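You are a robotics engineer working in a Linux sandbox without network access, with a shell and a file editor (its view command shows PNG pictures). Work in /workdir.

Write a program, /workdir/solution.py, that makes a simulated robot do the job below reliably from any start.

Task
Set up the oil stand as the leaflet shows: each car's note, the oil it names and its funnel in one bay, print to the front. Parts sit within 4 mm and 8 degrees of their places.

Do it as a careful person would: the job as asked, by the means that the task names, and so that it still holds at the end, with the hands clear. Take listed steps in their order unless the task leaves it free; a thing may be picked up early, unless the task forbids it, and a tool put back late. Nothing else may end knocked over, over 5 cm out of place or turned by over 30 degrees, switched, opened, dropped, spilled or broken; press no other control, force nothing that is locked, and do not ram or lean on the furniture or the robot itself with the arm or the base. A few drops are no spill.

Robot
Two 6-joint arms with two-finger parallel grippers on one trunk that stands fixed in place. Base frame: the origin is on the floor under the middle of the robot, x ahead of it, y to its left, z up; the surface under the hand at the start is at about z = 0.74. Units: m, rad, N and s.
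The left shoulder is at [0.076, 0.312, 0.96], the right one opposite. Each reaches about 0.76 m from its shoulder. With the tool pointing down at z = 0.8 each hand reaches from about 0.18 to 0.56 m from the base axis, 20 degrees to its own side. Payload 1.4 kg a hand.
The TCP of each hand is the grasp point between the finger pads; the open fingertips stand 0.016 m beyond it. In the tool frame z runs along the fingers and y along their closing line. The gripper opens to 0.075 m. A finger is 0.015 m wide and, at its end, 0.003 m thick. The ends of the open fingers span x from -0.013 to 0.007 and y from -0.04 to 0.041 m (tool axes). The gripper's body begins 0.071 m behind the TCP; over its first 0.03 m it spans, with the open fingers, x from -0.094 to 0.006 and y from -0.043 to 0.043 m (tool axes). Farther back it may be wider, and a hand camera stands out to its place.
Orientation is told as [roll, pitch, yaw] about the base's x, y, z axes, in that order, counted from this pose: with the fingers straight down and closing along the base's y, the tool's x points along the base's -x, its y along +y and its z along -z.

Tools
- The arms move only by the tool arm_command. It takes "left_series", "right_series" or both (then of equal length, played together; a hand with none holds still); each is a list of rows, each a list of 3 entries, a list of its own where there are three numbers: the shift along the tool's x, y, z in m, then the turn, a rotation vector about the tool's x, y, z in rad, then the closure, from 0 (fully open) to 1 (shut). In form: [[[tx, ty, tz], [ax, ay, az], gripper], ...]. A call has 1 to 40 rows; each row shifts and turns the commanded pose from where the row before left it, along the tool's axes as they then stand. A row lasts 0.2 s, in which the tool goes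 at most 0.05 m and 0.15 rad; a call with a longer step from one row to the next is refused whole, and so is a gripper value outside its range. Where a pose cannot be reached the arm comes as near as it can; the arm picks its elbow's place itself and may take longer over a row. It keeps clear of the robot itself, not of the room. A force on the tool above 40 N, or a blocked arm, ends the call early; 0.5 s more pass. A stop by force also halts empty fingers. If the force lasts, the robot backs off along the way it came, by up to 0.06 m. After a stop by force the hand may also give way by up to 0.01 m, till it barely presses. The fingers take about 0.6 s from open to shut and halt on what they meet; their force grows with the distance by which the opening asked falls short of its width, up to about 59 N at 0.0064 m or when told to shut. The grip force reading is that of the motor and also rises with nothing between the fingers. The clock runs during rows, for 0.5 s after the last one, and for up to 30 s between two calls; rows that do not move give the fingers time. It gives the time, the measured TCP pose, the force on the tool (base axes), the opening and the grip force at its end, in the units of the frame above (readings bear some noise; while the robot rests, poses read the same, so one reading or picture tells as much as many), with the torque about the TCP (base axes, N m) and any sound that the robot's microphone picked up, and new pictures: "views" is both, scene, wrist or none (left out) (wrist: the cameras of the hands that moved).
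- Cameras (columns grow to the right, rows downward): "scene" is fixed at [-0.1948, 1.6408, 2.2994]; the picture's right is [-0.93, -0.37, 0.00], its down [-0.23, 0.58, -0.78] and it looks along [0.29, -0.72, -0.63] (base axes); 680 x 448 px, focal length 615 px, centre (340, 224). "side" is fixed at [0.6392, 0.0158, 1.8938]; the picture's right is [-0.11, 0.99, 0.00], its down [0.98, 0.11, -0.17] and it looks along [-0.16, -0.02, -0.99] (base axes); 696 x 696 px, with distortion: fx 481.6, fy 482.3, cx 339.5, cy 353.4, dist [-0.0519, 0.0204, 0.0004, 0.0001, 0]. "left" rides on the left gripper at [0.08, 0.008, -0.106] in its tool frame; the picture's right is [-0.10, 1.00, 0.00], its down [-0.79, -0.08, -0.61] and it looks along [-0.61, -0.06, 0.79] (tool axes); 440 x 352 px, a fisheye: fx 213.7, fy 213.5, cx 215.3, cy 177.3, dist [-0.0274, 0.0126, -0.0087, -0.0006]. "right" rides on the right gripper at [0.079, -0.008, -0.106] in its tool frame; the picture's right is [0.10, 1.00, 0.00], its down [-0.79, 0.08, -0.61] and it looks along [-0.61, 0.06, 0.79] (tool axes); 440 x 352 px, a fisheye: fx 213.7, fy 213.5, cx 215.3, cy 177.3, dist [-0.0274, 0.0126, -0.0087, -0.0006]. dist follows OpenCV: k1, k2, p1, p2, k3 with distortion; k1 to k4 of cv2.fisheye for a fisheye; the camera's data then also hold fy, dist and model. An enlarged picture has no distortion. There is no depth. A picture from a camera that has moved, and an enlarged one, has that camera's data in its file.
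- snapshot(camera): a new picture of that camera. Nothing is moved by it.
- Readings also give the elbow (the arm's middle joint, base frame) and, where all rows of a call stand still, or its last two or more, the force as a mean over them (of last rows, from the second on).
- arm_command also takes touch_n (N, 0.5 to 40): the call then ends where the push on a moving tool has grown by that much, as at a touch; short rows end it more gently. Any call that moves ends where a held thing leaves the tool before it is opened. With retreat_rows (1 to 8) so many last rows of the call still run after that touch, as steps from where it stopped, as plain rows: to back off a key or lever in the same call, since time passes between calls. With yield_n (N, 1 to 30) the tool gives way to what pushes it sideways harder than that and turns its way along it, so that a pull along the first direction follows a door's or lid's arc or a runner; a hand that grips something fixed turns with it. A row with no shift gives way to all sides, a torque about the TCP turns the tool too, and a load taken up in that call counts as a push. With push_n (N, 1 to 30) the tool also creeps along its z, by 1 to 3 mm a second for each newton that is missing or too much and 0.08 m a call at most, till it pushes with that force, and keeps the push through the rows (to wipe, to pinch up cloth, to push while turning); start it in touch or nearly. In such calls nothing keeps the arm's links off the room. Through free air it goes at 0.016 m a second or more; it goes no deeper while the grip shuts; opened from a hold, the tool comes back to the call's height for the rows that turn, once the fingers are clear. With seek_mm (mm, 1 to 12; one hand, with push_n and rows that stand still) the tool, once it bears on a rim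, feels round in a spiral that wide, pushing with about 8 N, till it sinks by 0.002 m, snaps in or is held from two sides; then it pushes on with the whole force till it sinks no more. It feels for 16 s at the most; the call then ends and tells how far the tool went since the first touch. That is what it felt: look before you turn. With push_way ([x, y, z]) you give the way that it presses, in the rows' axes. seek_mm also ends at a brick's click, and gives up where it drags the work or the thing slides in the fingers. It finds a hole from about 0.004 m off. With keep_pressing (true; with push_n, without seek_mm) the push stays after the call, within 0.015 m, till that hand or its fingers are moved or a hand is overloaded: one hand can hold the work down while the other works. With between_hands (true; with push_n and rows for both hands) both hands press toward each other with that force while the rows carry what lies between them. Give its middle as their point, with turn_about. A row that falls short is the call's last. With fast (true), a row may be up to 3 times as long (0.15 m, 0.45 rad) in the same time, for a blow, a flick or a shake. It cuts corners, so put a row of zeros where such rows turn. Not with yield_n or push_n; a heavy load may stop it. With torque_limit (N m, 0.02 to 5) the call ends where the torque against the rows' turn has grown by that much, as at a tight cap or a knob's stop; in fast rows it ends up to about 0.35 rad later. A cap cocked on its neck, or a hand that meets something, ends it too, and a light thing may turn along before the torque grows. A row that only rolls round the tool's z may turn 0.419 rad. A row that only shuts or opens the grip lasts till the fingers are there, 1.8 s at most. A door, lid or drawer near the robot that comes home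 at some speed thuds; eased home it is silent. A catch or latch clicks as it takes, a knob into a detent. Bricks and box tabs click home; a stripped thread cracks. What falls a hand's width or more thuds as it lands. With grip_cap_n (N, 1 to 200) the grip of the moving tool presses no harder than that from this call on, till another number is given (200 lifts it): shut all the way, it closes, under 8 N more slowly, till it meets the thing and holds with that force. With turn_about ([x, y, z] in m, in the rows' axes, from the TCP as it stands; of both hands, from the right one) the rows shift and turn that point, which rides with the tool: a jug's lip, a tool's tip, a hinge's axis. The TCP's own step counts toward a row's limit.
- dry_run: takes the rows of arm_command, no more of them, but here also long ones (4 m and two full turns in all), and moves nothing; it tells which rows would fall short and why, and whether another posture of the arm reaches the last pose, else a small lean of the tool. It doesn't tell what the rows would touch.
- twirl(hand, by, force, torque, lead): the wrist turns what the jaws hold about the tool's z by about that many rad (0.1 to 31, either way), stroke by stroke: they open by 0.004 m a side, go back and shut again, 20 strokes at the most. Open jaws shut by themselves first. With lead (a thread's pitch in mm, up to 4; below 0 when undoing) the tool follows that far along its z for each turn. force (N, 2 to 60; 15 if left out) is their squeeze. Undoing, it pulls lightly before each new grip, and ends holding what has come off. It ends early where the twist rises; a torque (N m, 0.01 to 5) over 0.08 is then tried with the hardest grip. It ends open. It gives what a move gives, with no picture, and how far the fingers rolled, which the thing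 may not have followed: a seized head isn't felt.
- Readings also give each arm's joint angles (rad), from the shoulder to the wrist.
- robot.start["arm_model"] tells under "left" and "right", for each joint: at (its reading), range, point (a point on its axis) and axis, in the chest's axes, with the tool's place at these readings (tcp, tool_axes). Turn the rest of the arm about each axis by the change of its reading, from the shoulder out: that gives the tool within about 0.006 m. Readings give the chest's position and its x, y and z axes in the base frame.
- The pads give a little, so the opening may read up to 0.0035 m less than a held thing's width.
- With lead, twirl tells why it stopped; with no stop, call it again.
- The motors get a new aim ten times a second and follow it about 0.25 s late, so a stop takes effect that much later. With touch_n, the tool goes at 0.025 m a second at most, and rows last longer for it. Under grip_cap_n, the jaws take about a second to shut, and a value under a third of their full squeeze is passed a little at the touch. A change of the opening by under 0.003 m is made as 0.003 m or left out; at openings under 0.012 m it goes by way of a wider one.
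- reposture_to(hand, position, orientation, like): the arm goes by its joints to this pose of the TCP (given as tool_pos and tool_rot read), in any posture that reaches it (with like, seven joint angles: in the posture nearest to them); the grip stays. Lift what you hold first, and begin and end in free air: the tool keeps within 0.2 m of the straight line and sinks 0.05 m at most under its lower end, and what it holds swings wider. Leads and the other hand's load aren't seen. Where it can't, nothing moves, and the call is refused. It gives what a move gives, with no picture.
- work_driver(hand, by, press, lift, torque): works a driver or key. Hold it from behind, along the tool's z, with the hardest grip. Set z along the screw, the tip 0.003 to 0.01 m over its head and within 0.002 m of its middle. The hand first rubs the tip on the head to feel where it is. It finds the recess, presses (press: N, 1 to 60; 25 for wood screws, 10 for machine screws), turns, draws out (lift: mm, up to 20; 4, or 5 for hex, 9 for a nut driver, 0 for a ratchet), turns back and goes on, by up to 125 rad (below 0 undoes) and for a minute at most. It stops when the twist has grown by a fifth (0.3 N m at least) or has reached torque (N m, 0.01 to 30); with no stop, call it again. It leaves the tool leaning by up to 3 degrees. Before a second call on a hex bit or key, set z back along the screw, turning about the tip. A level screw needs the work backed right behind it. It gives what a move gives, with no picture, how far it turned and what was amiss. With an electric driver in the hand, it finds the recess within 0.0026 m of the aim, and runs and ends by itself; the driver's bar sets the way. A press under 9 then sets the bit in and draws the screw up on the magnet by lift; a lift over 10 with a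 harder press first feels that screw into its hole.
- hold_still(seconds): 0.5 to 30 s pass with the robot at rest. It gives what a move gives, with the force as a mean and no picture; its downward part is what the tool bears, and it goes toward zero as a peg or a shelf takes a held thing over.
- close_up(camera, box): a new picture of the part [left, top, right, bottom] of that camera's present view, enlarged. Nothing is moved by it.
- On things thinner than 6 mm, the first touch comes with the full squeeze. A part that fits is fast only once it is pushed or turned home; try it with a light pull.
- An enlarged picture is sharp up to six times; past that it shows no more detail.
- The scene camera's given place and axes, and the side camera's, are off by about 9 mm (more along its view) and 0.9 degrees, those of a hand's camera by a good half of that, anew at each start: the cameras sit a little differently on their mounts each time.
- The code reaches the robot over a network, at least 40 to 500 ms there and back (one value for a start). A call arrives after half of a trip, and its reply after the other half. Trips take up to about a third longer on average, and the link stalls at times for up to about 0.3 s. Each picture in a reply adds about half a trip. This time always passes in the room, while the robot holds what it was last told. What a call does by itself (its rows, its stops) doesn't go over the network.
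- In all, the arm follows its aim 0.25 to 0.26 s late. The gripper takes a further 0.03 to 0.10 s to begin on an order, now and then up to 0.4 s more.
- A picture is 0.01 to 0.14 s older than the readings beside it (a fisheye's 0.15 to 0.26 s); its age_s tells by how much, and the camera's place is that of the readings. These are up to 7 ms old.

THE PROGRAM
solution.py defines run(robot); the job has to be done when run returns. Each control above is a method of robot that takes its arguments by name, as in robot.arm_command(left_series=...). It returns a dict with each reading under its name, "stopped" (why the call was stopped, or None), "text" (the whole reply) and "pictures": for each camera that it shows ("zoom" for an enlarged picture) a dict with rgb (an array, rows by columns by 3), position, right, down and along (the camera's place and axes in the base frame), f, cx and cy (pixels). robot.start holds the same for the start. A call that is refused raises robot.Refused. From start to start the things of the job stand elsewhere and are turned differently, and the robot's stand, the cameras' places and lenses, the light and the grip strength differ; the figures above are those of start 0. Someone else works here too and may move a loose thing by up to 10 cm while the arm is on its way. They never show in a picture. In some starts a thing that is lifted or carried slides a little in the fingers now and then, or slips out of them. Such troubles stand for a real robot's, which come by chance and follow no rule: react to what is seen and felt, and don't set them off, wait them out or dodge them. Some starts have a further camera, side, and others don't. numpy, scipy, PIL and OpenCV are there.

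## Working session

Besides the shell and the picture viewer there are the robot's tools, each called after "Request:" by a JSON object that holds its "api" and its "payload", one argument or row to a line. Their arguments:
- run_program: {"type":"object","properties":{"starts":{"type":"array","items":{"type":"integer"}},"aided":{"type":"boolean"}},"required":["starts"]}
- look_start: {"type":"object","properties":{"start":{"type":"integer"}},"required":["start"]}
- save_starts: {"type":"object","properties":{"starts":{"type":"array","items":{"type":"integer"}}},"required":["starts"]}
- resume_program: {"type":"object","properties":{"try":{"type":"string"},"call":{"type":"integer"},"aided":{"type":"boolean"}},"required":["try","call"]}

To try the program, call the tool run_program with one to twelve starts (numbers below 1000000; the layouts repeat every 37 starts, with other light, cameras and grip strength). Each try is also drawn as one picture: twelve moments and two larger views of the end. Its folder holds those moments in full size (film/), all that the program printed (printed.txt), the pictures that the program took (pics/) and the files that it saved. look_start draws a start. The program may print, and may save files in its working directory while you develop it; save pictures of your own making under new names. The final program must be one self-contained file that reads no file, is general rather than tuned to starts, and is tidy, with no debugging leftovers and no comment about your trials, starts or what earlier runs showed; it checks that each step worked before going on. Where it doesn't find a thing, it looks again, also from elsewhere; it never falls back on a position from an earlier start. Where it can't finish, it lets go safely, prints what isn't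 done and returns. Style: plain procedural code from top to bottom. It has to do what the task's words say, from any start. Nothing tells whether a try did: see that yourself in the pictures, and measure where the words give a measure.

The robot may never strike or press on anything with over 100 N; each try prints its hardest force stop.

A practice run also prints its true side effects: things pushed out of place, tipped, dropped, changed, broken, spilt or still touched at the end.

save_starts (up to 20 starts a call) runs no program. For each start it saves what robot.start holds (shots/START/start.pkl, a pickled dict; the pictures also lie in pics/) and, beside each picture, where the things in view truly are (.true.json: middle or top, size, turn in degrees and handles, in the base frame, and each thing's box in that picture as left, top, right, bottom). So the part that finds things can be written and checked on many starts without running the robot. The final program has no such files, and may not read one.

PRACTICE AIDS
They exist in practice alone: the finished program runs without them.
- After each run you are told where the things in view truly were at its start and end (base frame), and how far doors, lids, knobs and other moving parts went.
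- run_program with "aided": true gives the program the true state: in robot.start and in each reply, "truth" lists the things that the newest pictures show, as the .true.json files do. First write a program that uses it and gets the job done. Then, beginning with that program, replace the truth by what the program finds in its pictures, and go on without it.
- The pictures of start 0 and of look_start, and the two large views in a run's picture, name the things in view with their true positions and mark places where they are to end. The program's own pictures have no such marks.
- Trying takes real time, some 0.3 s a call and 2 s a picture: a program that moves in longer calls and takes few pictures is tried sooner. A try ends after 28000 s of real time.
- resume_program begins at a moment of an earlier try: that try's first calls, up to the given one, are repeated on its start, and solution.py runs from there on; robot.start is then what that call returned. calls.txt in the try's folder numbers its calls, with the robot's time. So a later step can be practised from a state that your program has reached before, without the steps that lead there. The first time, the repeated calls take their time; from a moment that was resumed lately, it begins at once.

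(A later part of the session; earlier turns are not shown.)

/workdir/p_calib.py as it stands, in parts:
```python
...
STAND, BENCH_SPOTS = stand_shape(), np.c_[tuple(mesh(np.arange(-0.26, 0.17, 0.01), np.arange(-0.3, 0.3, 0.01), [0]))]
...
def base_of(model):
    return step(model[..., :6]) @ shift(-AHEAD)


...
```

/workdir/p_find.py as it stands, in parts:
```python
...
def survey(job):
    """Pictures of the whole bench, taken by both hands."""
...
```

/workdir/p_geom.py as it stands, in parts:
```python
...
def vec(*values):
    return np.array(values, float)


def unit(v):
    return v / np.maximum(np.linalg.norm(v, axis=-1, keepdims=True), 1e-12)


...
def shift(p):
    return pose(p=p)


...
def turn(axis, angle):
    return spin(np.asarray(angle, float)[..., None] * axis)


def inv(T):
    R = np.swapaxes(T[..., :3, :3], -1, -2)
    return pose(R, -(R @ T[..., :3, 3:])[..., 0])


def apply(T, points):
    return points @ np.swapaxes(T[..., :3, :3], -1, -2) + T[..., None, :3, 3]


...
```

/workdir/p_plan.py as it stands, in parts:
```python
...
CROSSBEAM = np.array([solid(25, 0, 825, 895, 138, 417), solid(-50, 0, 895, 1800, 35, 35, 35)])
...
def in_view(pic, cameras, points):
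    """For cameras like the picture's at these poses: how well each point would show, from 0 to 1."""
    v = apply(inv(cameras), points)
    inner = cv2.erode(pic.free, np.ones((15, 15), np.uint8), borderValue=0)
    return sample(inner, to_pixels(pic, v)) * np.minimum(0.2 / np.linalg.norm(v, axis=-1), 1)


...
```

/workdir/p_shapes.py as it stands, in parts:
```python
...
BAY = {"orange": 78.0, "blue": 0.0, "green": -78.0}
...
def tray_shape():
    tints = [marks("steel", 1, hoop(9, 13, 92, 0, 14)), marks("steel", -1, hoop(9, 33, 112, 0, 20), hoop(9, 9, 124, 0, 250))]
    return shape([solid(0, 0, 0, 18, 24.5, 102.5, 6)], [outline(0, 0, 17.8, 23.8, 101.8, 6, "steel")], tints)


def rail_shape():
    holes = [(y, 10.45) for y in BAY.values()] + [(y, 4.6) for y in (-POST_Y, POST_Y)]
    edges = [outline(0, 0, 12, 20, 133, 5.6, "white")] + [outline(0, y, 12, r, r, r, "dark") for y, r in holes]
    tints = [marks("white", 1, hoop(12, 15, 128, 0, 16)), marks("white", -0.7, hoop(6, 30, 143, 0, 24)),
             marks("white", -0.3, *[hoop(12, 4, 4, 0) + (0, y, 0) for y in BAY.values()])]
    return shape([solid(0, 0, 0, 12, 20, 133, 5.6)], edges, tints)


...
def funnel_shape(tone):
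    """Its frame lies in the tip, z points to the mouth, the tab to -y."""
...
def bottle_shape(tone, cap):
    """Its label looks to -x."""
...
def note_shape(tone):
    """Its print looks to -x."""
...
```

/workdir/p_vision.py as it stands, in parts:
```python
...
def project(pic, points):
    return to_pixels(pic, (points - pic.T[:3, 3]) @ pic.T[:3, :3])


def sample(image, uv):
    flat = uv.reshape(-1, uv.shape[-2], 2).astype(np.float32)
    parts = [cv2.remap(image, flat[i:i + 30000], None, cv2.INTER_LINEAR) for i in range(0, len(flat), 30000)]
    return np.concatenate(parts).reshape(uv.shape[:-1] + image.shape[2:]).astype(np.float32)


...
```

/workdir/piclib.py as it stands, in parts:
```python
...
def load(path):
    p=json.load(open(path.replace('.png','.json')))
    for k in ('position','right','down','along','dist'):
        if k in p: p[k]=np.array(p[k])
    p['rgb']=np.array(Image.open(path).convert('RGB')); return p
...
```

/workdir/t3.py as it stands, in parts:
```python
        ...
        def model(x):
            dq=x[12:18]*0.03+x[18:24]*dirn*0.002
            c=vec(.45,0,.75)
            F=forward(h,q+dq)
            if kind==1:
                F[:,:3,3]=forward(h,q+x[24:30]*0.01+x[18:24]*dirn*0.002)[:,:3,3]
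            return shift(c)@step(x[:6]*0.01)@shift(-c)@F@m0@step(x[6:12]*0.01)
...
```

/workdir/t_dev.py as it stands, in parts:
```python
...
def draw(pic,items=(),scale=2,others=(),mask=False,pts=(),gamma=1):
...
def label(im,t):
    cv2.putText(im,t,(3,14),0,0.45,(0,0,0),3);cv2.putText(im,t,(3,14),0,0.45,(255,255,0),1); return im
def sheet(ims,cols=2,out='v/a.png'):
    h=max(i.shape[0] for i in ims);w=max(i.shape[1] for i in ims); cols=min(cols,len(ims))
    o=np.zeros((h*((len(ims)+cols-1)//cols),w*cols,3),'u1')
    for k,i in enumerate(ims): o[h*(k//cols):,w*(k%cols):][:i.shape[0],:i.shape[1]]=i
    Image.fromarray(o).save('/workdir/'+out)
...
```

Request:
{"api": "run_program", "payload": {
  "starts": [0],
  "aided": true
}}

```text
start 0: the program ran to its end; ended at 98 s after 28 calls; force stops 0; side effects: none; picture: runs/011_start0/film.png
truly, at the start (base frame, m): drip tray middle [0.344, 0.156, 0.749], turned -104.0 degrees; funnel rail middle [0.326, -0.125, 0.746], turned -81.0 degrees; orange oil note middle [0.51, 0.215, 0.768], turned -90.0 degrees; small grey oil bottle middle [0.671, -0.028, 0.813], turned 142.0 degrees; small orange funnel middle [0.545, -0.232, 0.76], turned 33.0 degrees; blue oil note middle [0.468, 0.215, 0.768], turned -90.0 degrees; small blue oil bottle middle [0.608, 0.225, 0.813], turned 108.0 degrees; small blue funnel middle [0.63, -0.232, 0.76], turned 33.0 degrees; green oil note middle [0.552, 0.215, 0.768], turned -90.0 degrees; small green oil bottle middle [0.815, -0.304, 0.813], turned -165.0 degrees; small green funnel middle [0.45, -0.232, 0.76], turned 147.0 degrees; measuring glass middle [0.32, -0.446, 0.782], turned -90.0 degrees; measuring glass middle [0.32, -0.378, 0.782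], turned -90.0 degrees; measuring glass middle [0.385, -0.446, 0.782], turned -90.0 degrees; measuring glass middle [0.385, -0.378, 0.782], turned -90.0 degrees; yellow timer middle [0.383, -0.565, 0.766], turned -90.0 degrees
truly, at the end (base frame, m): drip tray middle [0.344, 0.156, 0.749], turned -104.0 degrees; funnel rail middle [0.326, -0.125, 0.746], turned -81.0 degrees; orange oil note middle [0.51, 0.215, 0.768], turned -90.0 degrees; small grey oil bottle middle [0.671, -0.028, 0.813], turned 142.0 degrees; small orange funnel middle [0.545, -0.232, 0.76], turned 33.0 degrees; blue oil note middle [0.468, 0.215, 0.768], turned -90.0 degrees; small blue oil bottle middle [0.608, 0.225, 0.813], turned 108.0 degrees; small blue funnel middle [0.63, -0.232, 0.76], turned 33.0 degrees; green oil note middle [0.552, 0.215, 0.768], turned -90.0 degrees; small green oil bottle middle [0.815, -0.304, 0.813], turned -165.0 degrees; small green funnel middle [0.45, -0.232, 0.76], turned 147.0 degrees; measuring glass middle [0.32, -0.446, 0.782], turned -90.0 degrees; measuring glass middle [0.32, -0.378, 0.782], turned -90.0 degrees; measuring glass middle [0.385, -0.446, 0.782], turned -90.0 degrees; measuring glass middle [0.385, -0.378, 0.782], turned -90.0 degrees; dial thermometer middle [0.387, -0.659, 0.791], turned -90.0 degrees
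cpu 7.4 met [0.63 0.67 0.69 0.57 0.61 0.61 0.7  0.53 0.61 0.63 0.61 0.61] [4, 4]
```

```bash
cd /workdir && cat >> t_dev.py <<'E'
def true_things(tr,S=None):
    if S is None:
        n=tr['orange oil note']['centre']; S=vec(n[0]+0.0255,n[1]-0.215,0.74)
    out={}
    for name,t in tr.items():
        c=vec(*t['centre'])-S; w=name.split()
        if name=='drip tray': k='tray'
        elif name=='funnel rail': k='rail'
        elif w[-1]=='note': k=w[0]+' note'
        elif w[-1]=='bottle': k={'grey':'orange'}.get(w[1],w[1])+' bottle'
        elif w[-1]=='funnel': k=w[1]+' funnel'
        else: continue
        if w[-1]=='funnel':
            sx=0.04*(1 if t['yaw']>90 else -1)*0; ax=unit(vec(0,-0.987,0.16)); T=shift([c[0],-0.163,0.0055])@turn(X,np.pi/2-0.16)@turn(Z,np.pi)
        else: T=shift(c-t['size'][2]/2*Z)@turn(Z,np.radians(t['yaw']+90))
        out[k]=T
    return out,S
E
cat > t2.py <<'E'
D=pickle.load(open(sys.argv[1]+'/survey.pkl','rb')); tt,S=true_things(D['truth'])
forms={'tray':tray_shape(),'rail':rail_shape()}
for c in BAY: forms|={c+' note':note_shape(c),c+' funnel':funnel_shape(c),c+' bottle':bottle_shape('grey' if c=='orange' else c,c)}
ims=[label(draw(p,[(forms[k],T,(255,0,255)) for k,T in tt.items()]+[(STAND,np.eye(4),(0,255,0))],1),str(np.degrees(p.q).round())) for p in D['pics']]
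sheet(ims,4)
for h,a in D['arms'].items(): print(h,(inv(base_of(a.model))[:3,3]-S)*1e3,np.degrees(a.model[3:12]))
E
./mk t2.py runs/011_start0
```

```text
left [13.58 -9.08 -1.84] [ 0.4   0.02  0.64  0.04  0.7  -1.24 -2.77 -1.44  1.7 ]
right [-8.1   8.98 -6.82] [-0.34 -0.11 -0.44 -0.03  1.11 -0.04  1.25  1.28 -3.6 ]
```

View /workdir/v/a.png

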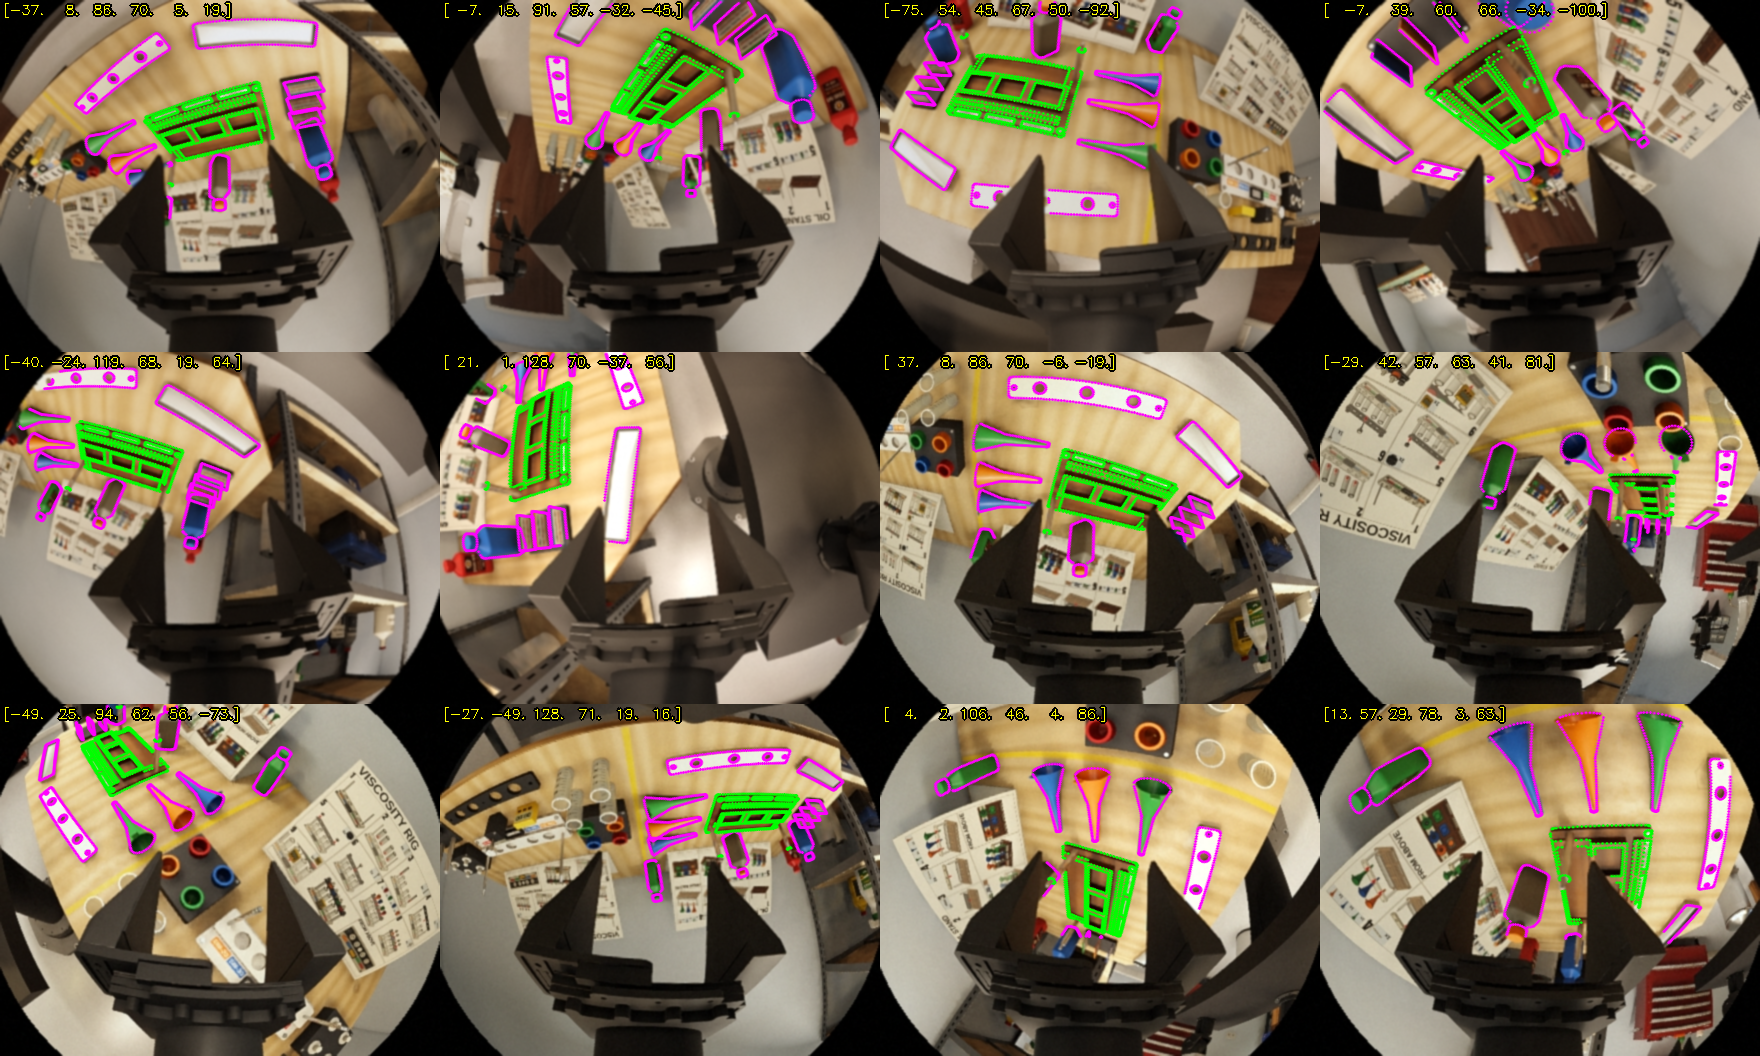

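Request:
{"api": "run_program", "payload": {
  "starts": [1,3,7,16,24,27,17,40],
  "aided": true
}}

```text
start 1: the program ran to its end; ended at 97 s after 28 calls; force stops 0; side effects: none; picture: runs/012_start1/film.png
truly, at the start (base frame, m): drip tray middle [0.292, 0.068, 0.749], turned -91.0 degrees; funnel rail middle [0.195, 0.021, 0.746], turned -92.0 degrees; orange oil note middle [0.41, 0.265, 0.768], turned -90.0 degrees; small grey oil bottle middle [0.553, 0.038, 0.813], turned 170.0 degrees; small orange funnel middle [0.445, -0.182, 0.76], turned 33.0 degrees; blue oil note middle [0.368, 0.265, 0.768], turned -90.0 degrees; small blue oil bottle middle [0.562, 0.2, 0.813], turned -120.0 degrees; small blue funnel middle [0.53, -0.182, 0.76], turned 33.0 degrees; green oil note middle [0.452, 0.265, 0.768], turned -90.0 degrees; small green oil bottle middle [0.62, -0.247, 0.813], turned -76.0 degrees; small green funnel middle [0.35, -0.182, 0.76], turned 147.0 degrees; measuring glass middle [0.285, -0.328, 0.782], turned -90.0 degrees; measuring glass middle [0.22, -0.328, 0.782], turned -90.0 degrees; orange flow cup middle [0.359, -0.328, 0.771], turned -90.0 degrees; red flow cup middle [0.427, -0.328, 0.771], turned -90.0 degrees; measuring glass middle [0.285, -0.396, 0.782], turned -90.0 degrees
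truly, at the end (base frame, m): drip tray middle [0.292, 0.068, 0.749], turned -91.0 degrees; funnel rail middle [0.195, 0.021, 0.746], turned -92.0 degrees; orange oil note middle [0.41, 0.265, 0.768], turned -90.0 degrees; small grey oil bottle middle [0.553, 0.038, 0.813], turned 170.0 degrees; small orange funnel middle [0.445, -0.182, 0.76], turned 33.0 degrees; blue oil note middle [0.368, 0.265, 0.768], turned -90.0 degrees; small blue oil bottle middle [0.562, 0.2, 0.813], turned -120.0 degrees; small blue funnel middle [0.53, -0.182, 0.76], turned 33.0 degrees; green oil note middle [0.452, 0.265, 0.768], turned -90.0 degrees; small green oil bottle middle [0.62, -0.247, 0.813], turned -76.0 degrees; small green funnel middle [0.35, -0.182, 0.76], turned 147.0 degrees; dial thermometer middle [0.287, -0.609, 0.791], turned -90.0 degrees; measuring glass middle [0.22, -0.396, 0.782], turned -90.0 degrees; yellow timer middle [0.283, -0.515, 0.766], turned -90.0 degrees; measuring glass middle [0.285, -0.396, 0.782], turned -90.0 degrees; measuring glass middle [0.22, -0.328, 0.782], turned -90.0 degrees
cpu 4.8 met [0.77 0.7  0.62 0.58 0.67 0.61 0.79 0.62 0.66 0.63 0.6  0.63] [4, 4]

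start 3: the program ran to its end; ended at 101 s after 28 calls; force stops 0; side effects: none; picture: runs/012_start3/film.png
truly, at the start (base frame, m): drip tray middle [0.31, 0.123, 0.749], turned -88.0 degrees; funnel rail middle [0.209, 0.172, 0.746], turned -100.0 degrees; orange oil note middle [0.41, 0.315, 0.768], turned -90.0 degrees; small grey oil bottle middle [0.545, 0.251, 0.813], turned 80.0 degrees; small orange funnel middle [0.445, -0.132, 0.76], turned 33.0 degrees; blue oil note middle [0.368, 0.315, 0.768], turned -90.0 degrees; small blue oil bottle middle [0.531, 0.377, 0.813], turned -168.0 degrees; small blue funnel middle [0.53, -0.132, 0.76], turned 33.0 degrees; green oil note middle [0.452, 0.315, 0.768], turned -90.0 degrees; small green oil bottle middle [0.554, 0.055, 0.813], turned 120.0 degrees; small green funnel middle [0.35, -0.132, 0.76], turned 147.0 degrees; measuring glass middle [0.285, -0.278, 0.782], turned -90.0 degrees; measuring glass middle [0.22, -0.278, 0.782], turned -90.0 degrees; orange flow cup middle [0.359, -0.278, 0.771], turned -90.0 degrees; red flow cup middle [0.427, -0.278, 0.771], turned -90.0 degrees; measuring glass middle [0.285, -0.346, 0.782], turned -90.0 degrees
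truly, at the end (base frame, m): drip tray middle [0.31, 0.123, 0.749], turned -88.0 degrees; funnel rail middle [0.209, 0.172, 0.746], turned -100.0 degrees; orange oil note middle [0.41, 0.315, 0.768], turned -90.0 degrees; small grey oil bottle middle [0.545, 0.251, 0.813], turned 80.0 degrees; small orange funnel middle [0.445, -0.132, 0.76], turned 33.0 degrees; blue oil note middle [0.368, 0.315, 0.768], turned -90.0 degrees; small blue oil bottle middle [0.531, 0.377, 0.813], turned -168.0 degrees; small blue funnel middle [0.53, -0.132, 0.76], turned 33.0 degrees; green oil note middle [0.452, 0.315, 0.768], turned -90.0 degrees; small green oil bottle middle [0.554, 0.055, 0.813], turned 120.0 degrees; small green funnel middle [0.35, -0.132, 0.76], turned 147.0 degrees; dial thermometer middle [0.287, -0.559, 0.791], turned -90.0 degrees; yellow timer middle [0.283, -0.465, 0.766], turned -90.0 degrees; measuring glass middle [0.22, -0.346, 0.782], turned -90.0 degrees; cup bridge middle [0.213, -0.55, 0.745], turned -90.0 degrees; measuring glass middle [0.285, -0.346, 0.782], turned -90.0 degrees
cpu 7.0 met [0.79 0.68 0.63 0.75 0.67 0.59 0.68 0.54 0.6  0.48 0.61 0.62] [4, 4]

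start 7: the program ran to its end; ended at 86 s after 28 calls; force stops 0; side effects: none; picture: runs/012_start7/film.png
truly, at the start (base frame, m): drip tray middle [0.289, 0.045, 0.749], turned -90.0 degrees; funnel rail middle [0.204, 0.037, 0.746], turned -98.0 degrees; orange oil note middle [0.41, 0.215, 0.768], turned -90.0 degrees; small grey oil bottle middle [0.56, 0.058, 0.813], turned 136.0 degrees; small orange funnel middle [0.445, -0.232, 0.76], turned 33.0 degrees; blue oil note middle [0.368, 0.215, 0.768], turned -90.0 degrees; small blue oil bottle middle [0.293, 0.215, 0.813], turned 111.0 degrees; small blue funnel middle [0.53, -0.232, 0.76], turned 33.0 degrees; green oil note middle [0.452, 0.215, 0.768], turned -90.0 degrees; small green oil bottle middle [0.594, -0.08, 0.813], turned -93.0 degrees; small green funnel middle [0.35, -0.232, 0.76], turned 147.0 degrees; measuring glass middle [0.285, -0.446, 0.782], turned -90.0 degrees; measuring glass middle [0.22, -0.446, 0.782], turned -90.0 degrees; measuring glass middle [0.285, -0.378, 0.782], turned -90.0 degrees; green flow cup middle [0.359, -0.446, 0.771], turned -90.0 degrees; measuring glass middle [0.22, -0.378, 0.782], turned -90.0 degrees
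truly, at the end (base frame, m): drip tray middle [0.289, 0.045, 0.749], turned -90.0 degrees; funnel rail middle [0.204, 0.037, 0.746], turned -98.0 degrees; orange oil note middle [0.41, 0.215, 0.768], turned -90.0 degrees; small grey oil bottle middle [0.56, 0.058, 0.813], turned 136.0 degrees; small orange funnel middle [0.445, -0.232, 0.76], turned 33.0 degrees; blue oil note middle [0.368, 0.215, 0.768], turned -90.0 degrees; small blue oil bottle middle [0.293, 0.215, 0.813], turned 111.0 degrees; small blue funnel middle [0.53, -0.232, 0.76], turned 33.0 degrees; green oil note middle [0.452, 0.215, 0.768], turned -90.0 degrees; small green oil bottle middle [0.594, -0.08, 0.813], turned -93.0 degrees; small green funnel middle [0.35, -0.232, 0.76], turned 147.0 degrees; measuring glass middle [0.22, -0.446, 0.782], turned -90.0 degrees; measuring glass middle [0.22, -0.378, 0.782], turned -90.0 degrees; measuring glass middle [0.285, -0.446, 0.782], turned -90.0 degrees; dial thermometer middle [0.287, -0.659, 0.791], turned -90.0 degrees; measuring glass middle [0.285, -0.378, 0.782], turned -90.0 degrees
truly, parts that move: spray bottle trigger turns from 0 (shut) to 20 (open) degrees: -0 at the start, -0 to -0 on the way, -0 at the end
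cpu 7.0 met [0.75 0.7  0.58 0.63 0.68 0.65 0.78 0.51 0.6  0.63 0.66 0.5 ] [4, 4]

start 16: the program ran to its end; ended at 105 s after 29 calls; force stops 0; side effects: none; picture: runs/012_start16/film.png
truly, at the start (base frame, m): drip tray middle [0.307, 0.246, 0.749], turned -87.0 degrees; funnel rail middle [0.195, 0.013, 0.746], turned -92.0 degrees; orange oil note middle [0.41, 0.315, 0.768], turned -90.0 degrees; small grey oil bottle middle [0.57, 0.287, 0.813], turned -52.0 degrees; small orange funnel middle [0.445, -0.132, 0.76], turned 33.0 degrees; blue oil note middle [0.368, 0.315, 0.768], turned -90.0 degrees; small blue oil bottle middle [0.554, 0.116, 0.813], turned -123.0 degrees; small blue funnel middle [0.53, -0.132, 0.76], turned 33.0 degrees; green oil note middle [0.452, 0.315, 0.768], turned -90.0 degrees; small green oil bottle middle [0.7, -0.209, 0.813], turned -27.0 degrees; small green funnel middle [0.35, -0.132, 0.76], turned 147.0 degrees; measuring glass middle [0.285, -0.278, 0.782], turned -90.0 degrees; spray bottle middle [0.509, 0.67, 1.083], turned -70.0 degrees; measuring glass middle [0.22, -0.278, 0.782], turned -90.0 degrees; orange flow cup middle [0.359, -0.278, 0.771], turned -90.0 degrees; red flow cup middle [0.427, -0.278, 0.771], turned -90.0 degrees
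truly, at the end (base frame, m): drip tray middle [0.307, 0.246, 0.749], turned -87.0 degrees; funnel rail middle [0.195, 0.013, 0.746], turned -92.0 degrees; orange oil note middle [0.41, 0.315, 0.768], turned -90.0 degrees; small grey oil bottle middle [0.57, 0.287, 0.813], turned -52.0 degrees; small orange funnel middle [0.445, -0.132, 0.76], turned 33.0 degrees; blue oil note middle [0.368, 0.315, 0.768], turned -90.0 degrees; small blue oil bottle middle [0.554, 0.116, 0.813], turned -123.0 degrees; small blue funnel middle [0.53, -0.132, 0.76], turned 33.0 degrees; green oil note middle [0.452, 0.315, 0.768], turned -90.0 degrees; small green oil bottle middle [0.7, -0.209, 0.813], turned -27.0 degrees; small green funnel middle [0.35, -0.132, 0.76], turned 147.0 degrees; dial thermometer middle [0.287, -0.559, 0.791], turned -90.0 degrees; measuring glass middle [0.22, -0.346, 0.782], turned -90.0 degrees; yellow timer middle [0.283, -0.465, 0.766], turned -90.0 degrees; measuring glass middle [0.285, -0.346, 0.782], turned -90.0 degrees; cup bridge middle [0.213, -0.55, 0.745], turned -90.0 degrees
cpu 6.6 met [0.77 0.64 0.73 0.6  0.65 0.59 0.73 0.55 0.55 0.61 0.66 0.67] [4, 4]

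start 24: the program ran to its end; ended at 90 s after 28 calls; force stops 0; side effects: none; picture: runs/012_start24/film.png
truly, at the start (base frame, m): drip tray middle [0.29, 0.076, 0.749], turned -94.0 degrees; funnel rail middle [0.197, 0.029, 0.746], turned -89.0 degrees; orange oil note middle [0.41, 0.265, 0.768], turned -90.0 degrees; small grey oil bottle middle [0.507, 0.213, 0.813], turned 107.0 degrees; small orange funnel middle [0.445, -0.182, 0.76], turned 33.0 degrees; blue oil note middle [0.368, 0.265, 0.768], turned -90.0 degrees; small blue oil bottle middle [0.583, 0.106, 0.813], turned -110.0 degrees; small blue funnel middle [0.53, -0.182, 0.76], turned 33.0 degrees; green oil note middle [0.452, 0.265, 0.768], turned -90.0 degrees; small green oil bottle middle [0.562, -0.007, 0.813], turned 76.0 degrees; small green funnel middle [0.35, -0.182, 0.76], turned 147.0 degrees; measuring glass middle [0.285, -0.396, 0.782], turned -90.0 degrees; measuring glass middle [0.22, -0.396, 0.782], turned -90.0 degrees; green flow cup middle [0.359, -0.396, 0.771], turned -90.0 degrees; dial thermometer middle [0.287, -0.609, 0.791], turned -90.0 degrees; measuring glass middle [0.285, -0.328, 0.782], turned -90.0 degrees
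truly, at the end (base frame, m): drip tray middle [0.29, 0.076, 0.749], turned -94.0 degrees; funnel rail middle [0.197, 0.029, 0.746], turned -89.0 degrees; orange oil note middle [0.41, 0.265, 0.768], turned -90.0 degrees; small grey oil bottle middle [0.507, 0.213, 0.813], turned 107.0 degrees; small orange funnel middle [0.445, -0.182, 0.76], turned 33.0 degrees; blue oil note middle [0.368, 0.265, 0.768], turned -90.0 degrees; small blue oil bottle middle [0.583, 0.106, 0.813], turned -110.0 degrees; small blue funnel middle [0.53, -0.182, 0.76], turned 33.0 degrees; green oil note middle [0.452, 0.265, 0.768], turned -90.0 degrees; small green oil bottle middle [0.562, -0.007, 0.813], turned 76.0 degrees; small green funnel middle [0.35, -0.182, 0.76], turned 147.0 degrees; measuring glass middle [0.22, -0.396, 0.782], turned -90.0 degrees; dial thermometer middle [0.287, -0.609, 0.791], turned -90.0 degrees; measuring glass middle [0.285, -0.396, 0.782], turned -90.0 degrees; measuring glass middle [0.22, -0.328, 0.782], turned -90.0 degrees; yellow timer middle [0.283, -0.515, 0.766], turned -90.0 degrees
cpu 7.5 met [0.73 0.66 0.72 0.54 0.61 0.62 0.76 0.56 0.63 0.57 0.6  0.65] [4, 4]

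start 27: the program ran to its end; ended at 97 s after 29 calls; force stops 0; side effects: none; picture: runs/012_start27/film.png
truly, at the start (base frame, m): drip tray middle [0.292, 0.084, 0.749], turned -92.0 degrees; funnel rail middle [0.198, 0.121, 0.746], turned -90.0 degrees; orange oil note middle [0.41, 0.315, 0.768], turned -90.0 degrees; small grey oil bottle middle [0.55, 0.228, 0.813], turned -74.0 degrees; small orange funnel middle [0.445, -0.132, 0.76], turned 33.0 degrees; blue oil note middle [0.368, 0.315, 0.768], turned -90.0 degrees; small blue oil bottle middle [0.523, 0.368, 0.813], turned 76.0 degrees; small blue funnel middle [0.53, -0.132, 0.76], turned 33.0 degrees; green oil note middle [0.452, 0.315, 0.768], turned -90.0 degrees; small green oil bottle middle [0.547, 0.136, 0.813], turned -71.0 degrees; small green funnel middle [0.35, -0.132, 0.76], turned 147.0 degrees; measuring glass middle [0.285, -0.278, 0.782], turned -90.0 degrees; measuring glass middle [0.22, -0.278, 0.782], turned -90.0 degrees; orange flow cup middle [0.359, -0.278, 0.771], turned -90.0 degrees; red flow cup middle [0.427, -0.278, 0.771], turned -90.0 degrees; measuring glass middle [0.285, -0.346, 0.782], turned -90.0 degrees
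truly, at the end (base frame, m): drip tray middle [0.292, 0.084, 0.749], turned -92.0 degrees; funnel rail middle [0.198, 0.121, 0.746], turned -90.0 degrees; orange oil note middle [0.41, 0.315, 0.768], turned -90.0 degrees; small grey oil bottle middle [0.55, 0.228, 0.813], turned -74.0 degrees; small orange funnel middle [0.445, -0.132, 0.76], turned 33.0 degrees; blue oil note middle [0.368, 0.315, 0.768], turned -90.0 degrees; small blue oil bottle middle [0.523, 0.368, 0.813], turned 76.0 degrees; small blue funnel middle [0.53, -0.132, 0.76], turned 33.0 degrees; green oil note middle [0.452, 0.315, 0.768], turned -90.0 degrees; small green oil bottle middle [0.547, 0.136, 0.813], turned -71.0 degrees; small green funnel middle [0.35, -0.132, 0.76], turned 147.0 degrees; dial thermometer middle [0.287, -0.559, 0.791], turned -90.0 degrees; yellow timer middle [0.283, -0.465, 0.766], turned -90.0 degrees; measuring glass middle [0.22, -0.346, 0.782], turned -90.0 degrees; cup bridge middle [0.213, -0.55, 0.745], turned -90.0 degrees; measuring glass middle [0.285, -0.346, 0.782], turned -90.0 degrees
cpu 8.2 met [0.81 0.74 0.63 0.71 0.7  0.63 0.63 0.48 0.47 0.54 0.55 0.59] [4, 4]

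start 17: the program ran to its end; ended at 108 s after 29 calls; force stops 0; side effects: none; picture: runs/012_start17/film.png
truly, at the start (base frame, m): drip tray middle [0.313, 0.047, 0.749], turned -87.0 degrees; funnel rail middle [0.24, 0.057, 0.746], turned -89.0 degrees; orange oil note middle [0.41, 0.265, 0.768], turned -90.0 degrees; small grey oil bottle middle [0.32, 0.25, 0.813], turned 128.0 degrees; small orange funnel middle [0.445, -0.182, 0.76], turned 33.0 degrees; blue oil note middle [0.368, 0.265, 0.768], turned -90.0 degrees; small blue oil bottle middle [0.584, 0.224, 0.813], turned -74.0 degrees; small blue funnel middle [0.53, -0.182, 0.76], turned 33.0 degrees; green oil note middle [0.452, 0.265, 0.768], turned -90.0 degrees; small green oil bottle middle [0.635, -0.309, 0.813], turned 5.0 degrees; small green funnel middle [0.35, -0.182, 0.76], turned 147.0 degrees; measuring glass middle [0.285, -0.396, 0.782], turned -90.0 degrees; measuring glass middle [0.22, -0.396, 0.782], turned -90.0 degrees; green flow cup middle [0.359, -0.396, 0.771], turned -90.0 degrees; measuring glass middle [0.285, -0.328, 0.782], turned -90.0 degrees; dial thermometer middle [0.287, -0.609, 0.791], turned -90.0 degrees
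truly, at the end (base frame, m): drip tray middle [0.313, 0.047, 0.749], turned -87.0 degrees; funnel rail middle [0.24, 0.057, 0.746], turned -89.0 degrees; orange oil note middle [0.41, 0.265, 0.768], turned -90.0 degrees; small grey oil bottle middle [0.32, 0.25, 0.813], turned 128.0 degrees; small orange funnel middle [0.445, -0.182, 0.76], turned 33.0 degrees; blue oil note middle [0.368, 0.265, 0.768], turned -90.0 degrees; small blue oil bottle middle [0.584, 0.224, 0.813], turned -74.0 degrees; small blue funnel middle [0.53, -0.182, 0.76], turned 33.0 degrees; green oil note middle [0.452, 0.265, 0.768], turned -90.0 degrees; small green oil bottle middle [0.635, -0.309, 0.813], turned 5.0 degrees; small green funnel middle [0.35, -0.182, 0.76], turned 147.0 degrees; dial thermometer middle [0.287, -0.609, 0.791], turned -90.0 degrees; measuring glass middle [0.22, -0.396, 0.782], turned -90.0 degrees; measuring glass middle [0.285, -0.396, 0.782], turned -90.0 degrees; yellow timer middle [0.283, -0.515, 0.766], turned -90.0 degrees; measuring glass middle [0.22, -0.328, 0.782], turned -90.0 degrees
cpu 6.2 met [0.74 0.65 0.72 0.61 0.5  0.68 0.72 0.66 0.64 0.6  0.55 0.6 ] [4, 4]

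start 40: the program ran to its end; ended at 108 s after 29 calls; force stops 0; side effects: none; picture: runs/012_start40/film.png
truly, at the start (base frame, m): drip tray middle [0.31, 0.123, 0.749], turned -88.0 degrees; funnel rail middle [0.209, 0.172, 0.746], turned -100.0 degrees; orange oil note middle [0.41, 0.315, 0.768], turned -90.0 degrees; small grey oil bottle middle [0.545, 0.251, 0.813], turned 80.0 degrees; small orange funnel middle [0.445, -0.132, 0.76], turned 33.0 degrees; blue oil note middle [0.368, 0.315, 0.768], turned -90.0 degrees; small blue oil bottle middle [0.531, 0.377, 0.813], turned -168.0 degrees; small blue funnel middle [0.53, -0.132, 0.76], turned 33.0 degrees; green oil note middle [0.452, 0.315, 0.768], turned -90.0 degrees; small green oil bottle middle [0.554, 0.055, 0.813], turned 120.0 degrees; small green funnel middle [0.35, -0.132, 0.76], turned 147.0 degrees; red flow cup middle [0.427, -0.278, 0.771], turned -90.0 degrees; orange flow cup middle [0.359, -0.278, 0.771], turned -90.0 degrees; blue flow cup middle [0.427, -0.346, 0.771], turned -90.0 degrees; green flow cup middle [0.359, -0.346, 0.771], turned -90.0 degrees; measuring glass middle [0.285, -0.278, 0.782], turned -90.0 degrees
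truly, at the end (base frame, m): drip tray middle [0.31, 0.123, 0.749], turned -88.0 degrees; funnel rail middle [0.209, 0.172, 0.746], turned -100.0 degrees; orange oil note middle [0.41, 0.315, 0.768], turned -90.0 degrees; small grey oil bottle middle [0.545, 0.251, 0.813], turned 80.0 degrees; small orange funnel middle [0.445, -0.132, 0.76], turned 33.0 degrees; blue oil note middle [0.368, 0.315, 0.768], turned -90.0 degrees; small blue oil bottle middle [0.531, 0.377, 0.813], turned -168.0 degrees; small blue funnel middle [0.53, -0.132, 0.76], turned 33.0 degrees; green oil note middle [0.452, 0.315, 0.768], turned -90.0 degrees; small green oil bottle middle [0.554, 0.055, 0.813], turned 120.0 degrees; small green funnel middle [0.35, -0.132, 0.76], turned 147.0 degrees; dial thermometer middle [0.287, -0.559, 0.791], turned -90.0 degrees; yellow timer middle [0.283, -0.465, 0.766], turned -90.0 degrees; measuring glass middle [0.22, -0.346, 0.782], turned -90.0 degrees; cup bridge middle [0.213, -0.55, 0.745], turned -90.0 degrees; measuring glass middle [0.285, -0.346, 0.782], turned -90.0 degrees
cpu 7.9 met [0.82 0.74 0.76 0.68 0.68 0.64 0.67 0.52 0.51 0.55 0.56 0.64] [4, 4]
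```

```bash
cd /workdir && cat >> t_dev.py <<'E'
def box_pts(T,s,n=40):
    P=[]
    for ax in range(3):
        for a in (-1,1):
            for b in (-1,1):
                q=np.zeros((n,3)); q[:,ax]=np.linspace(-1,1,n); q[:,(ax+1)%3]=a; q[:,(ax+2)%3]=b; P.append(s[:3]+q*s[3:6])
    return apply(T,np.vstack(P))
def surveys(): return [(d,pickle.load(open(d,'rb'))) for d in sorted(glob.glob('runs/01[12]_start*/survey.pkl'))]
E
cat > t2.py <<'E'
ims=[]
for d,D in surveys():
    tt,S=true_things(D['truth'])
    print(d,[(inv(base_of(a.model))[:3,3]-S)*1e3 for a in D['arms'].values()])
    edge=np.c_[np.full(30,.163),np.linspace(-.25,.25,30),np.full(30,.895)]
    p=max(D['pics'],key=lambda p:in_view(p,p.T,edge-S).sum())
    ims.append(label(draw(p,scale=1.3,gamma=.5,pts=[(box_pts(shift(-S),CROSSBEAM[0]),(255,0,0)),(box_pts(base_of(D['arms'][p.hand].model),CROSSBEAM[0]),(0,255,0))]),d))
sheet(ims,3)
E
./mk t2.py
```

```text
runs/011_start0/survey.pkl [array([13.58, -9.08, -1.84]), array([-8.1 ,  8.98, -6.82])]
runs/012_start1/survey.pkl [array([ 9.43, -2.75, -6.59]), array([16.76,  0.29,  1.01])]
runs/012_start16/survey.pkl [array([-13.59, -12.11,  -4.05]), array([-7.73,  0.16, -3.74])]
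runs/012_start17/survey.pkl [array([ 7.71, -7.27, -1.95]), array([ 6.46,  4.75, -2.5 ])]
runs/012_start24/survey.pkl [array([-10.11,  -2.7 ,  -2.87]), array([-3.57,  2.75, -4.33])]
runs/012_start27/survey.pkl [array([-8.3 , -9.99, -5.07]), array([ 23.81,  -0.94, -12.38])]
runs/012_start3/survey.pkl [array([ 2.66, -4.76, -3.89]), array([11.34,  4.22, -3.36])]
runs/012_start40/survey.pkl [array([ 2.66, -4.74, -5.4 ]), array([12.57,  5.12, -6.89])]
runs/012_start7/survey.pkl [array([13.31,  0.4 , -5.2 ]), array([11.56, -1.66, -4.44])]
```

View /workdir/v/a.png

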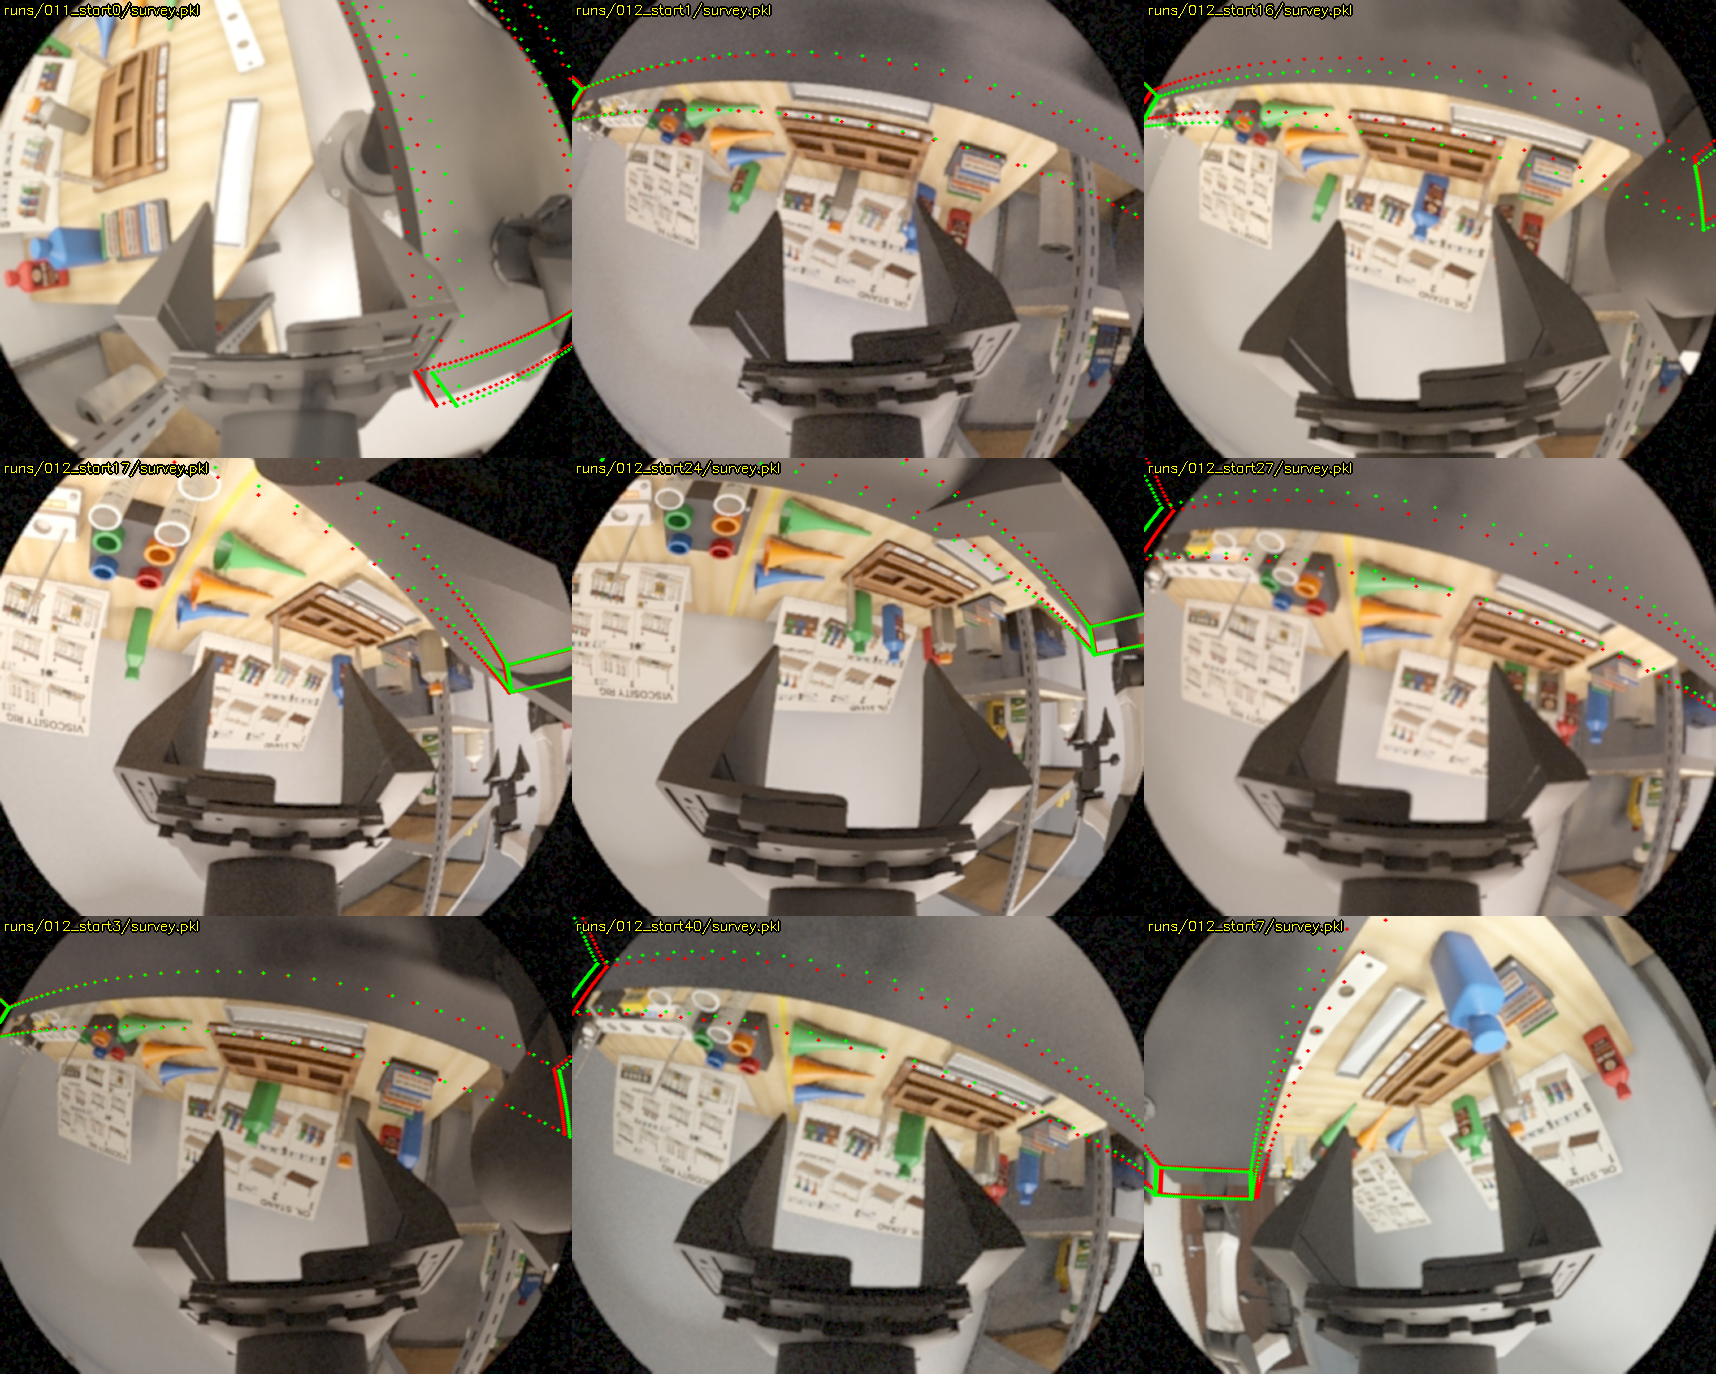

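```bash
cd /workdir && cat > t2.py <<'E'
xs=np.arange(.10,.21,.001); zs=np.arange(.78,.94,.001); ys=np.linspace(-.25,.25,25)
G=np.stack(np.meshgrid(xs,zs,ys,indexing='ij'),-1)[...,[0,2,1]]
ims=[];tot={0:0,1:0}
for d,D in surveys():
    tt,S=true_things(D['truth'])
    for mode in (0,1):
        acc=0
        for p in D['pics']:
            l=np.log(p.rgb.astype('f4').mean(2)+10); g=np.hypot(cv2.Sobel(l,-1,1,0),cv2.Sobel(l,-1,0,1))*cv2.erode(p.free,np.ones((5,5)))
            B=shift(-S) if mode==0 else base_of(D['arms'][p.hand].model)
            acc=acc+np.median(sample(g,project(p,apply(B,G.reshape(-1,25,3)))),-1).reshape(len(xs),len(zs))
        tot[mode]=tot[mode]+acc
        if mode==0: ims.append(acc)
ims+= [tot[0],tot[1]]
for m in (0,1):
    i,j=np.unravel_index(tot[m].argmax(),tot[m].shape); print(m,xs[i],zs[j],tot[m].max())
sheet([cv2.applyColorMap(cv2.resize((a/a.max()*255).astype('u1').T[::-1],None,fx=2,fy=2),cv2.COLORMAP_JET)[...,::-1] for a in ims],6)
E
./mk t2.py
```

```text
0 0.16300000000000006 0.797 84.22602
1 0.17300000000000007 0.789 51.03737
```

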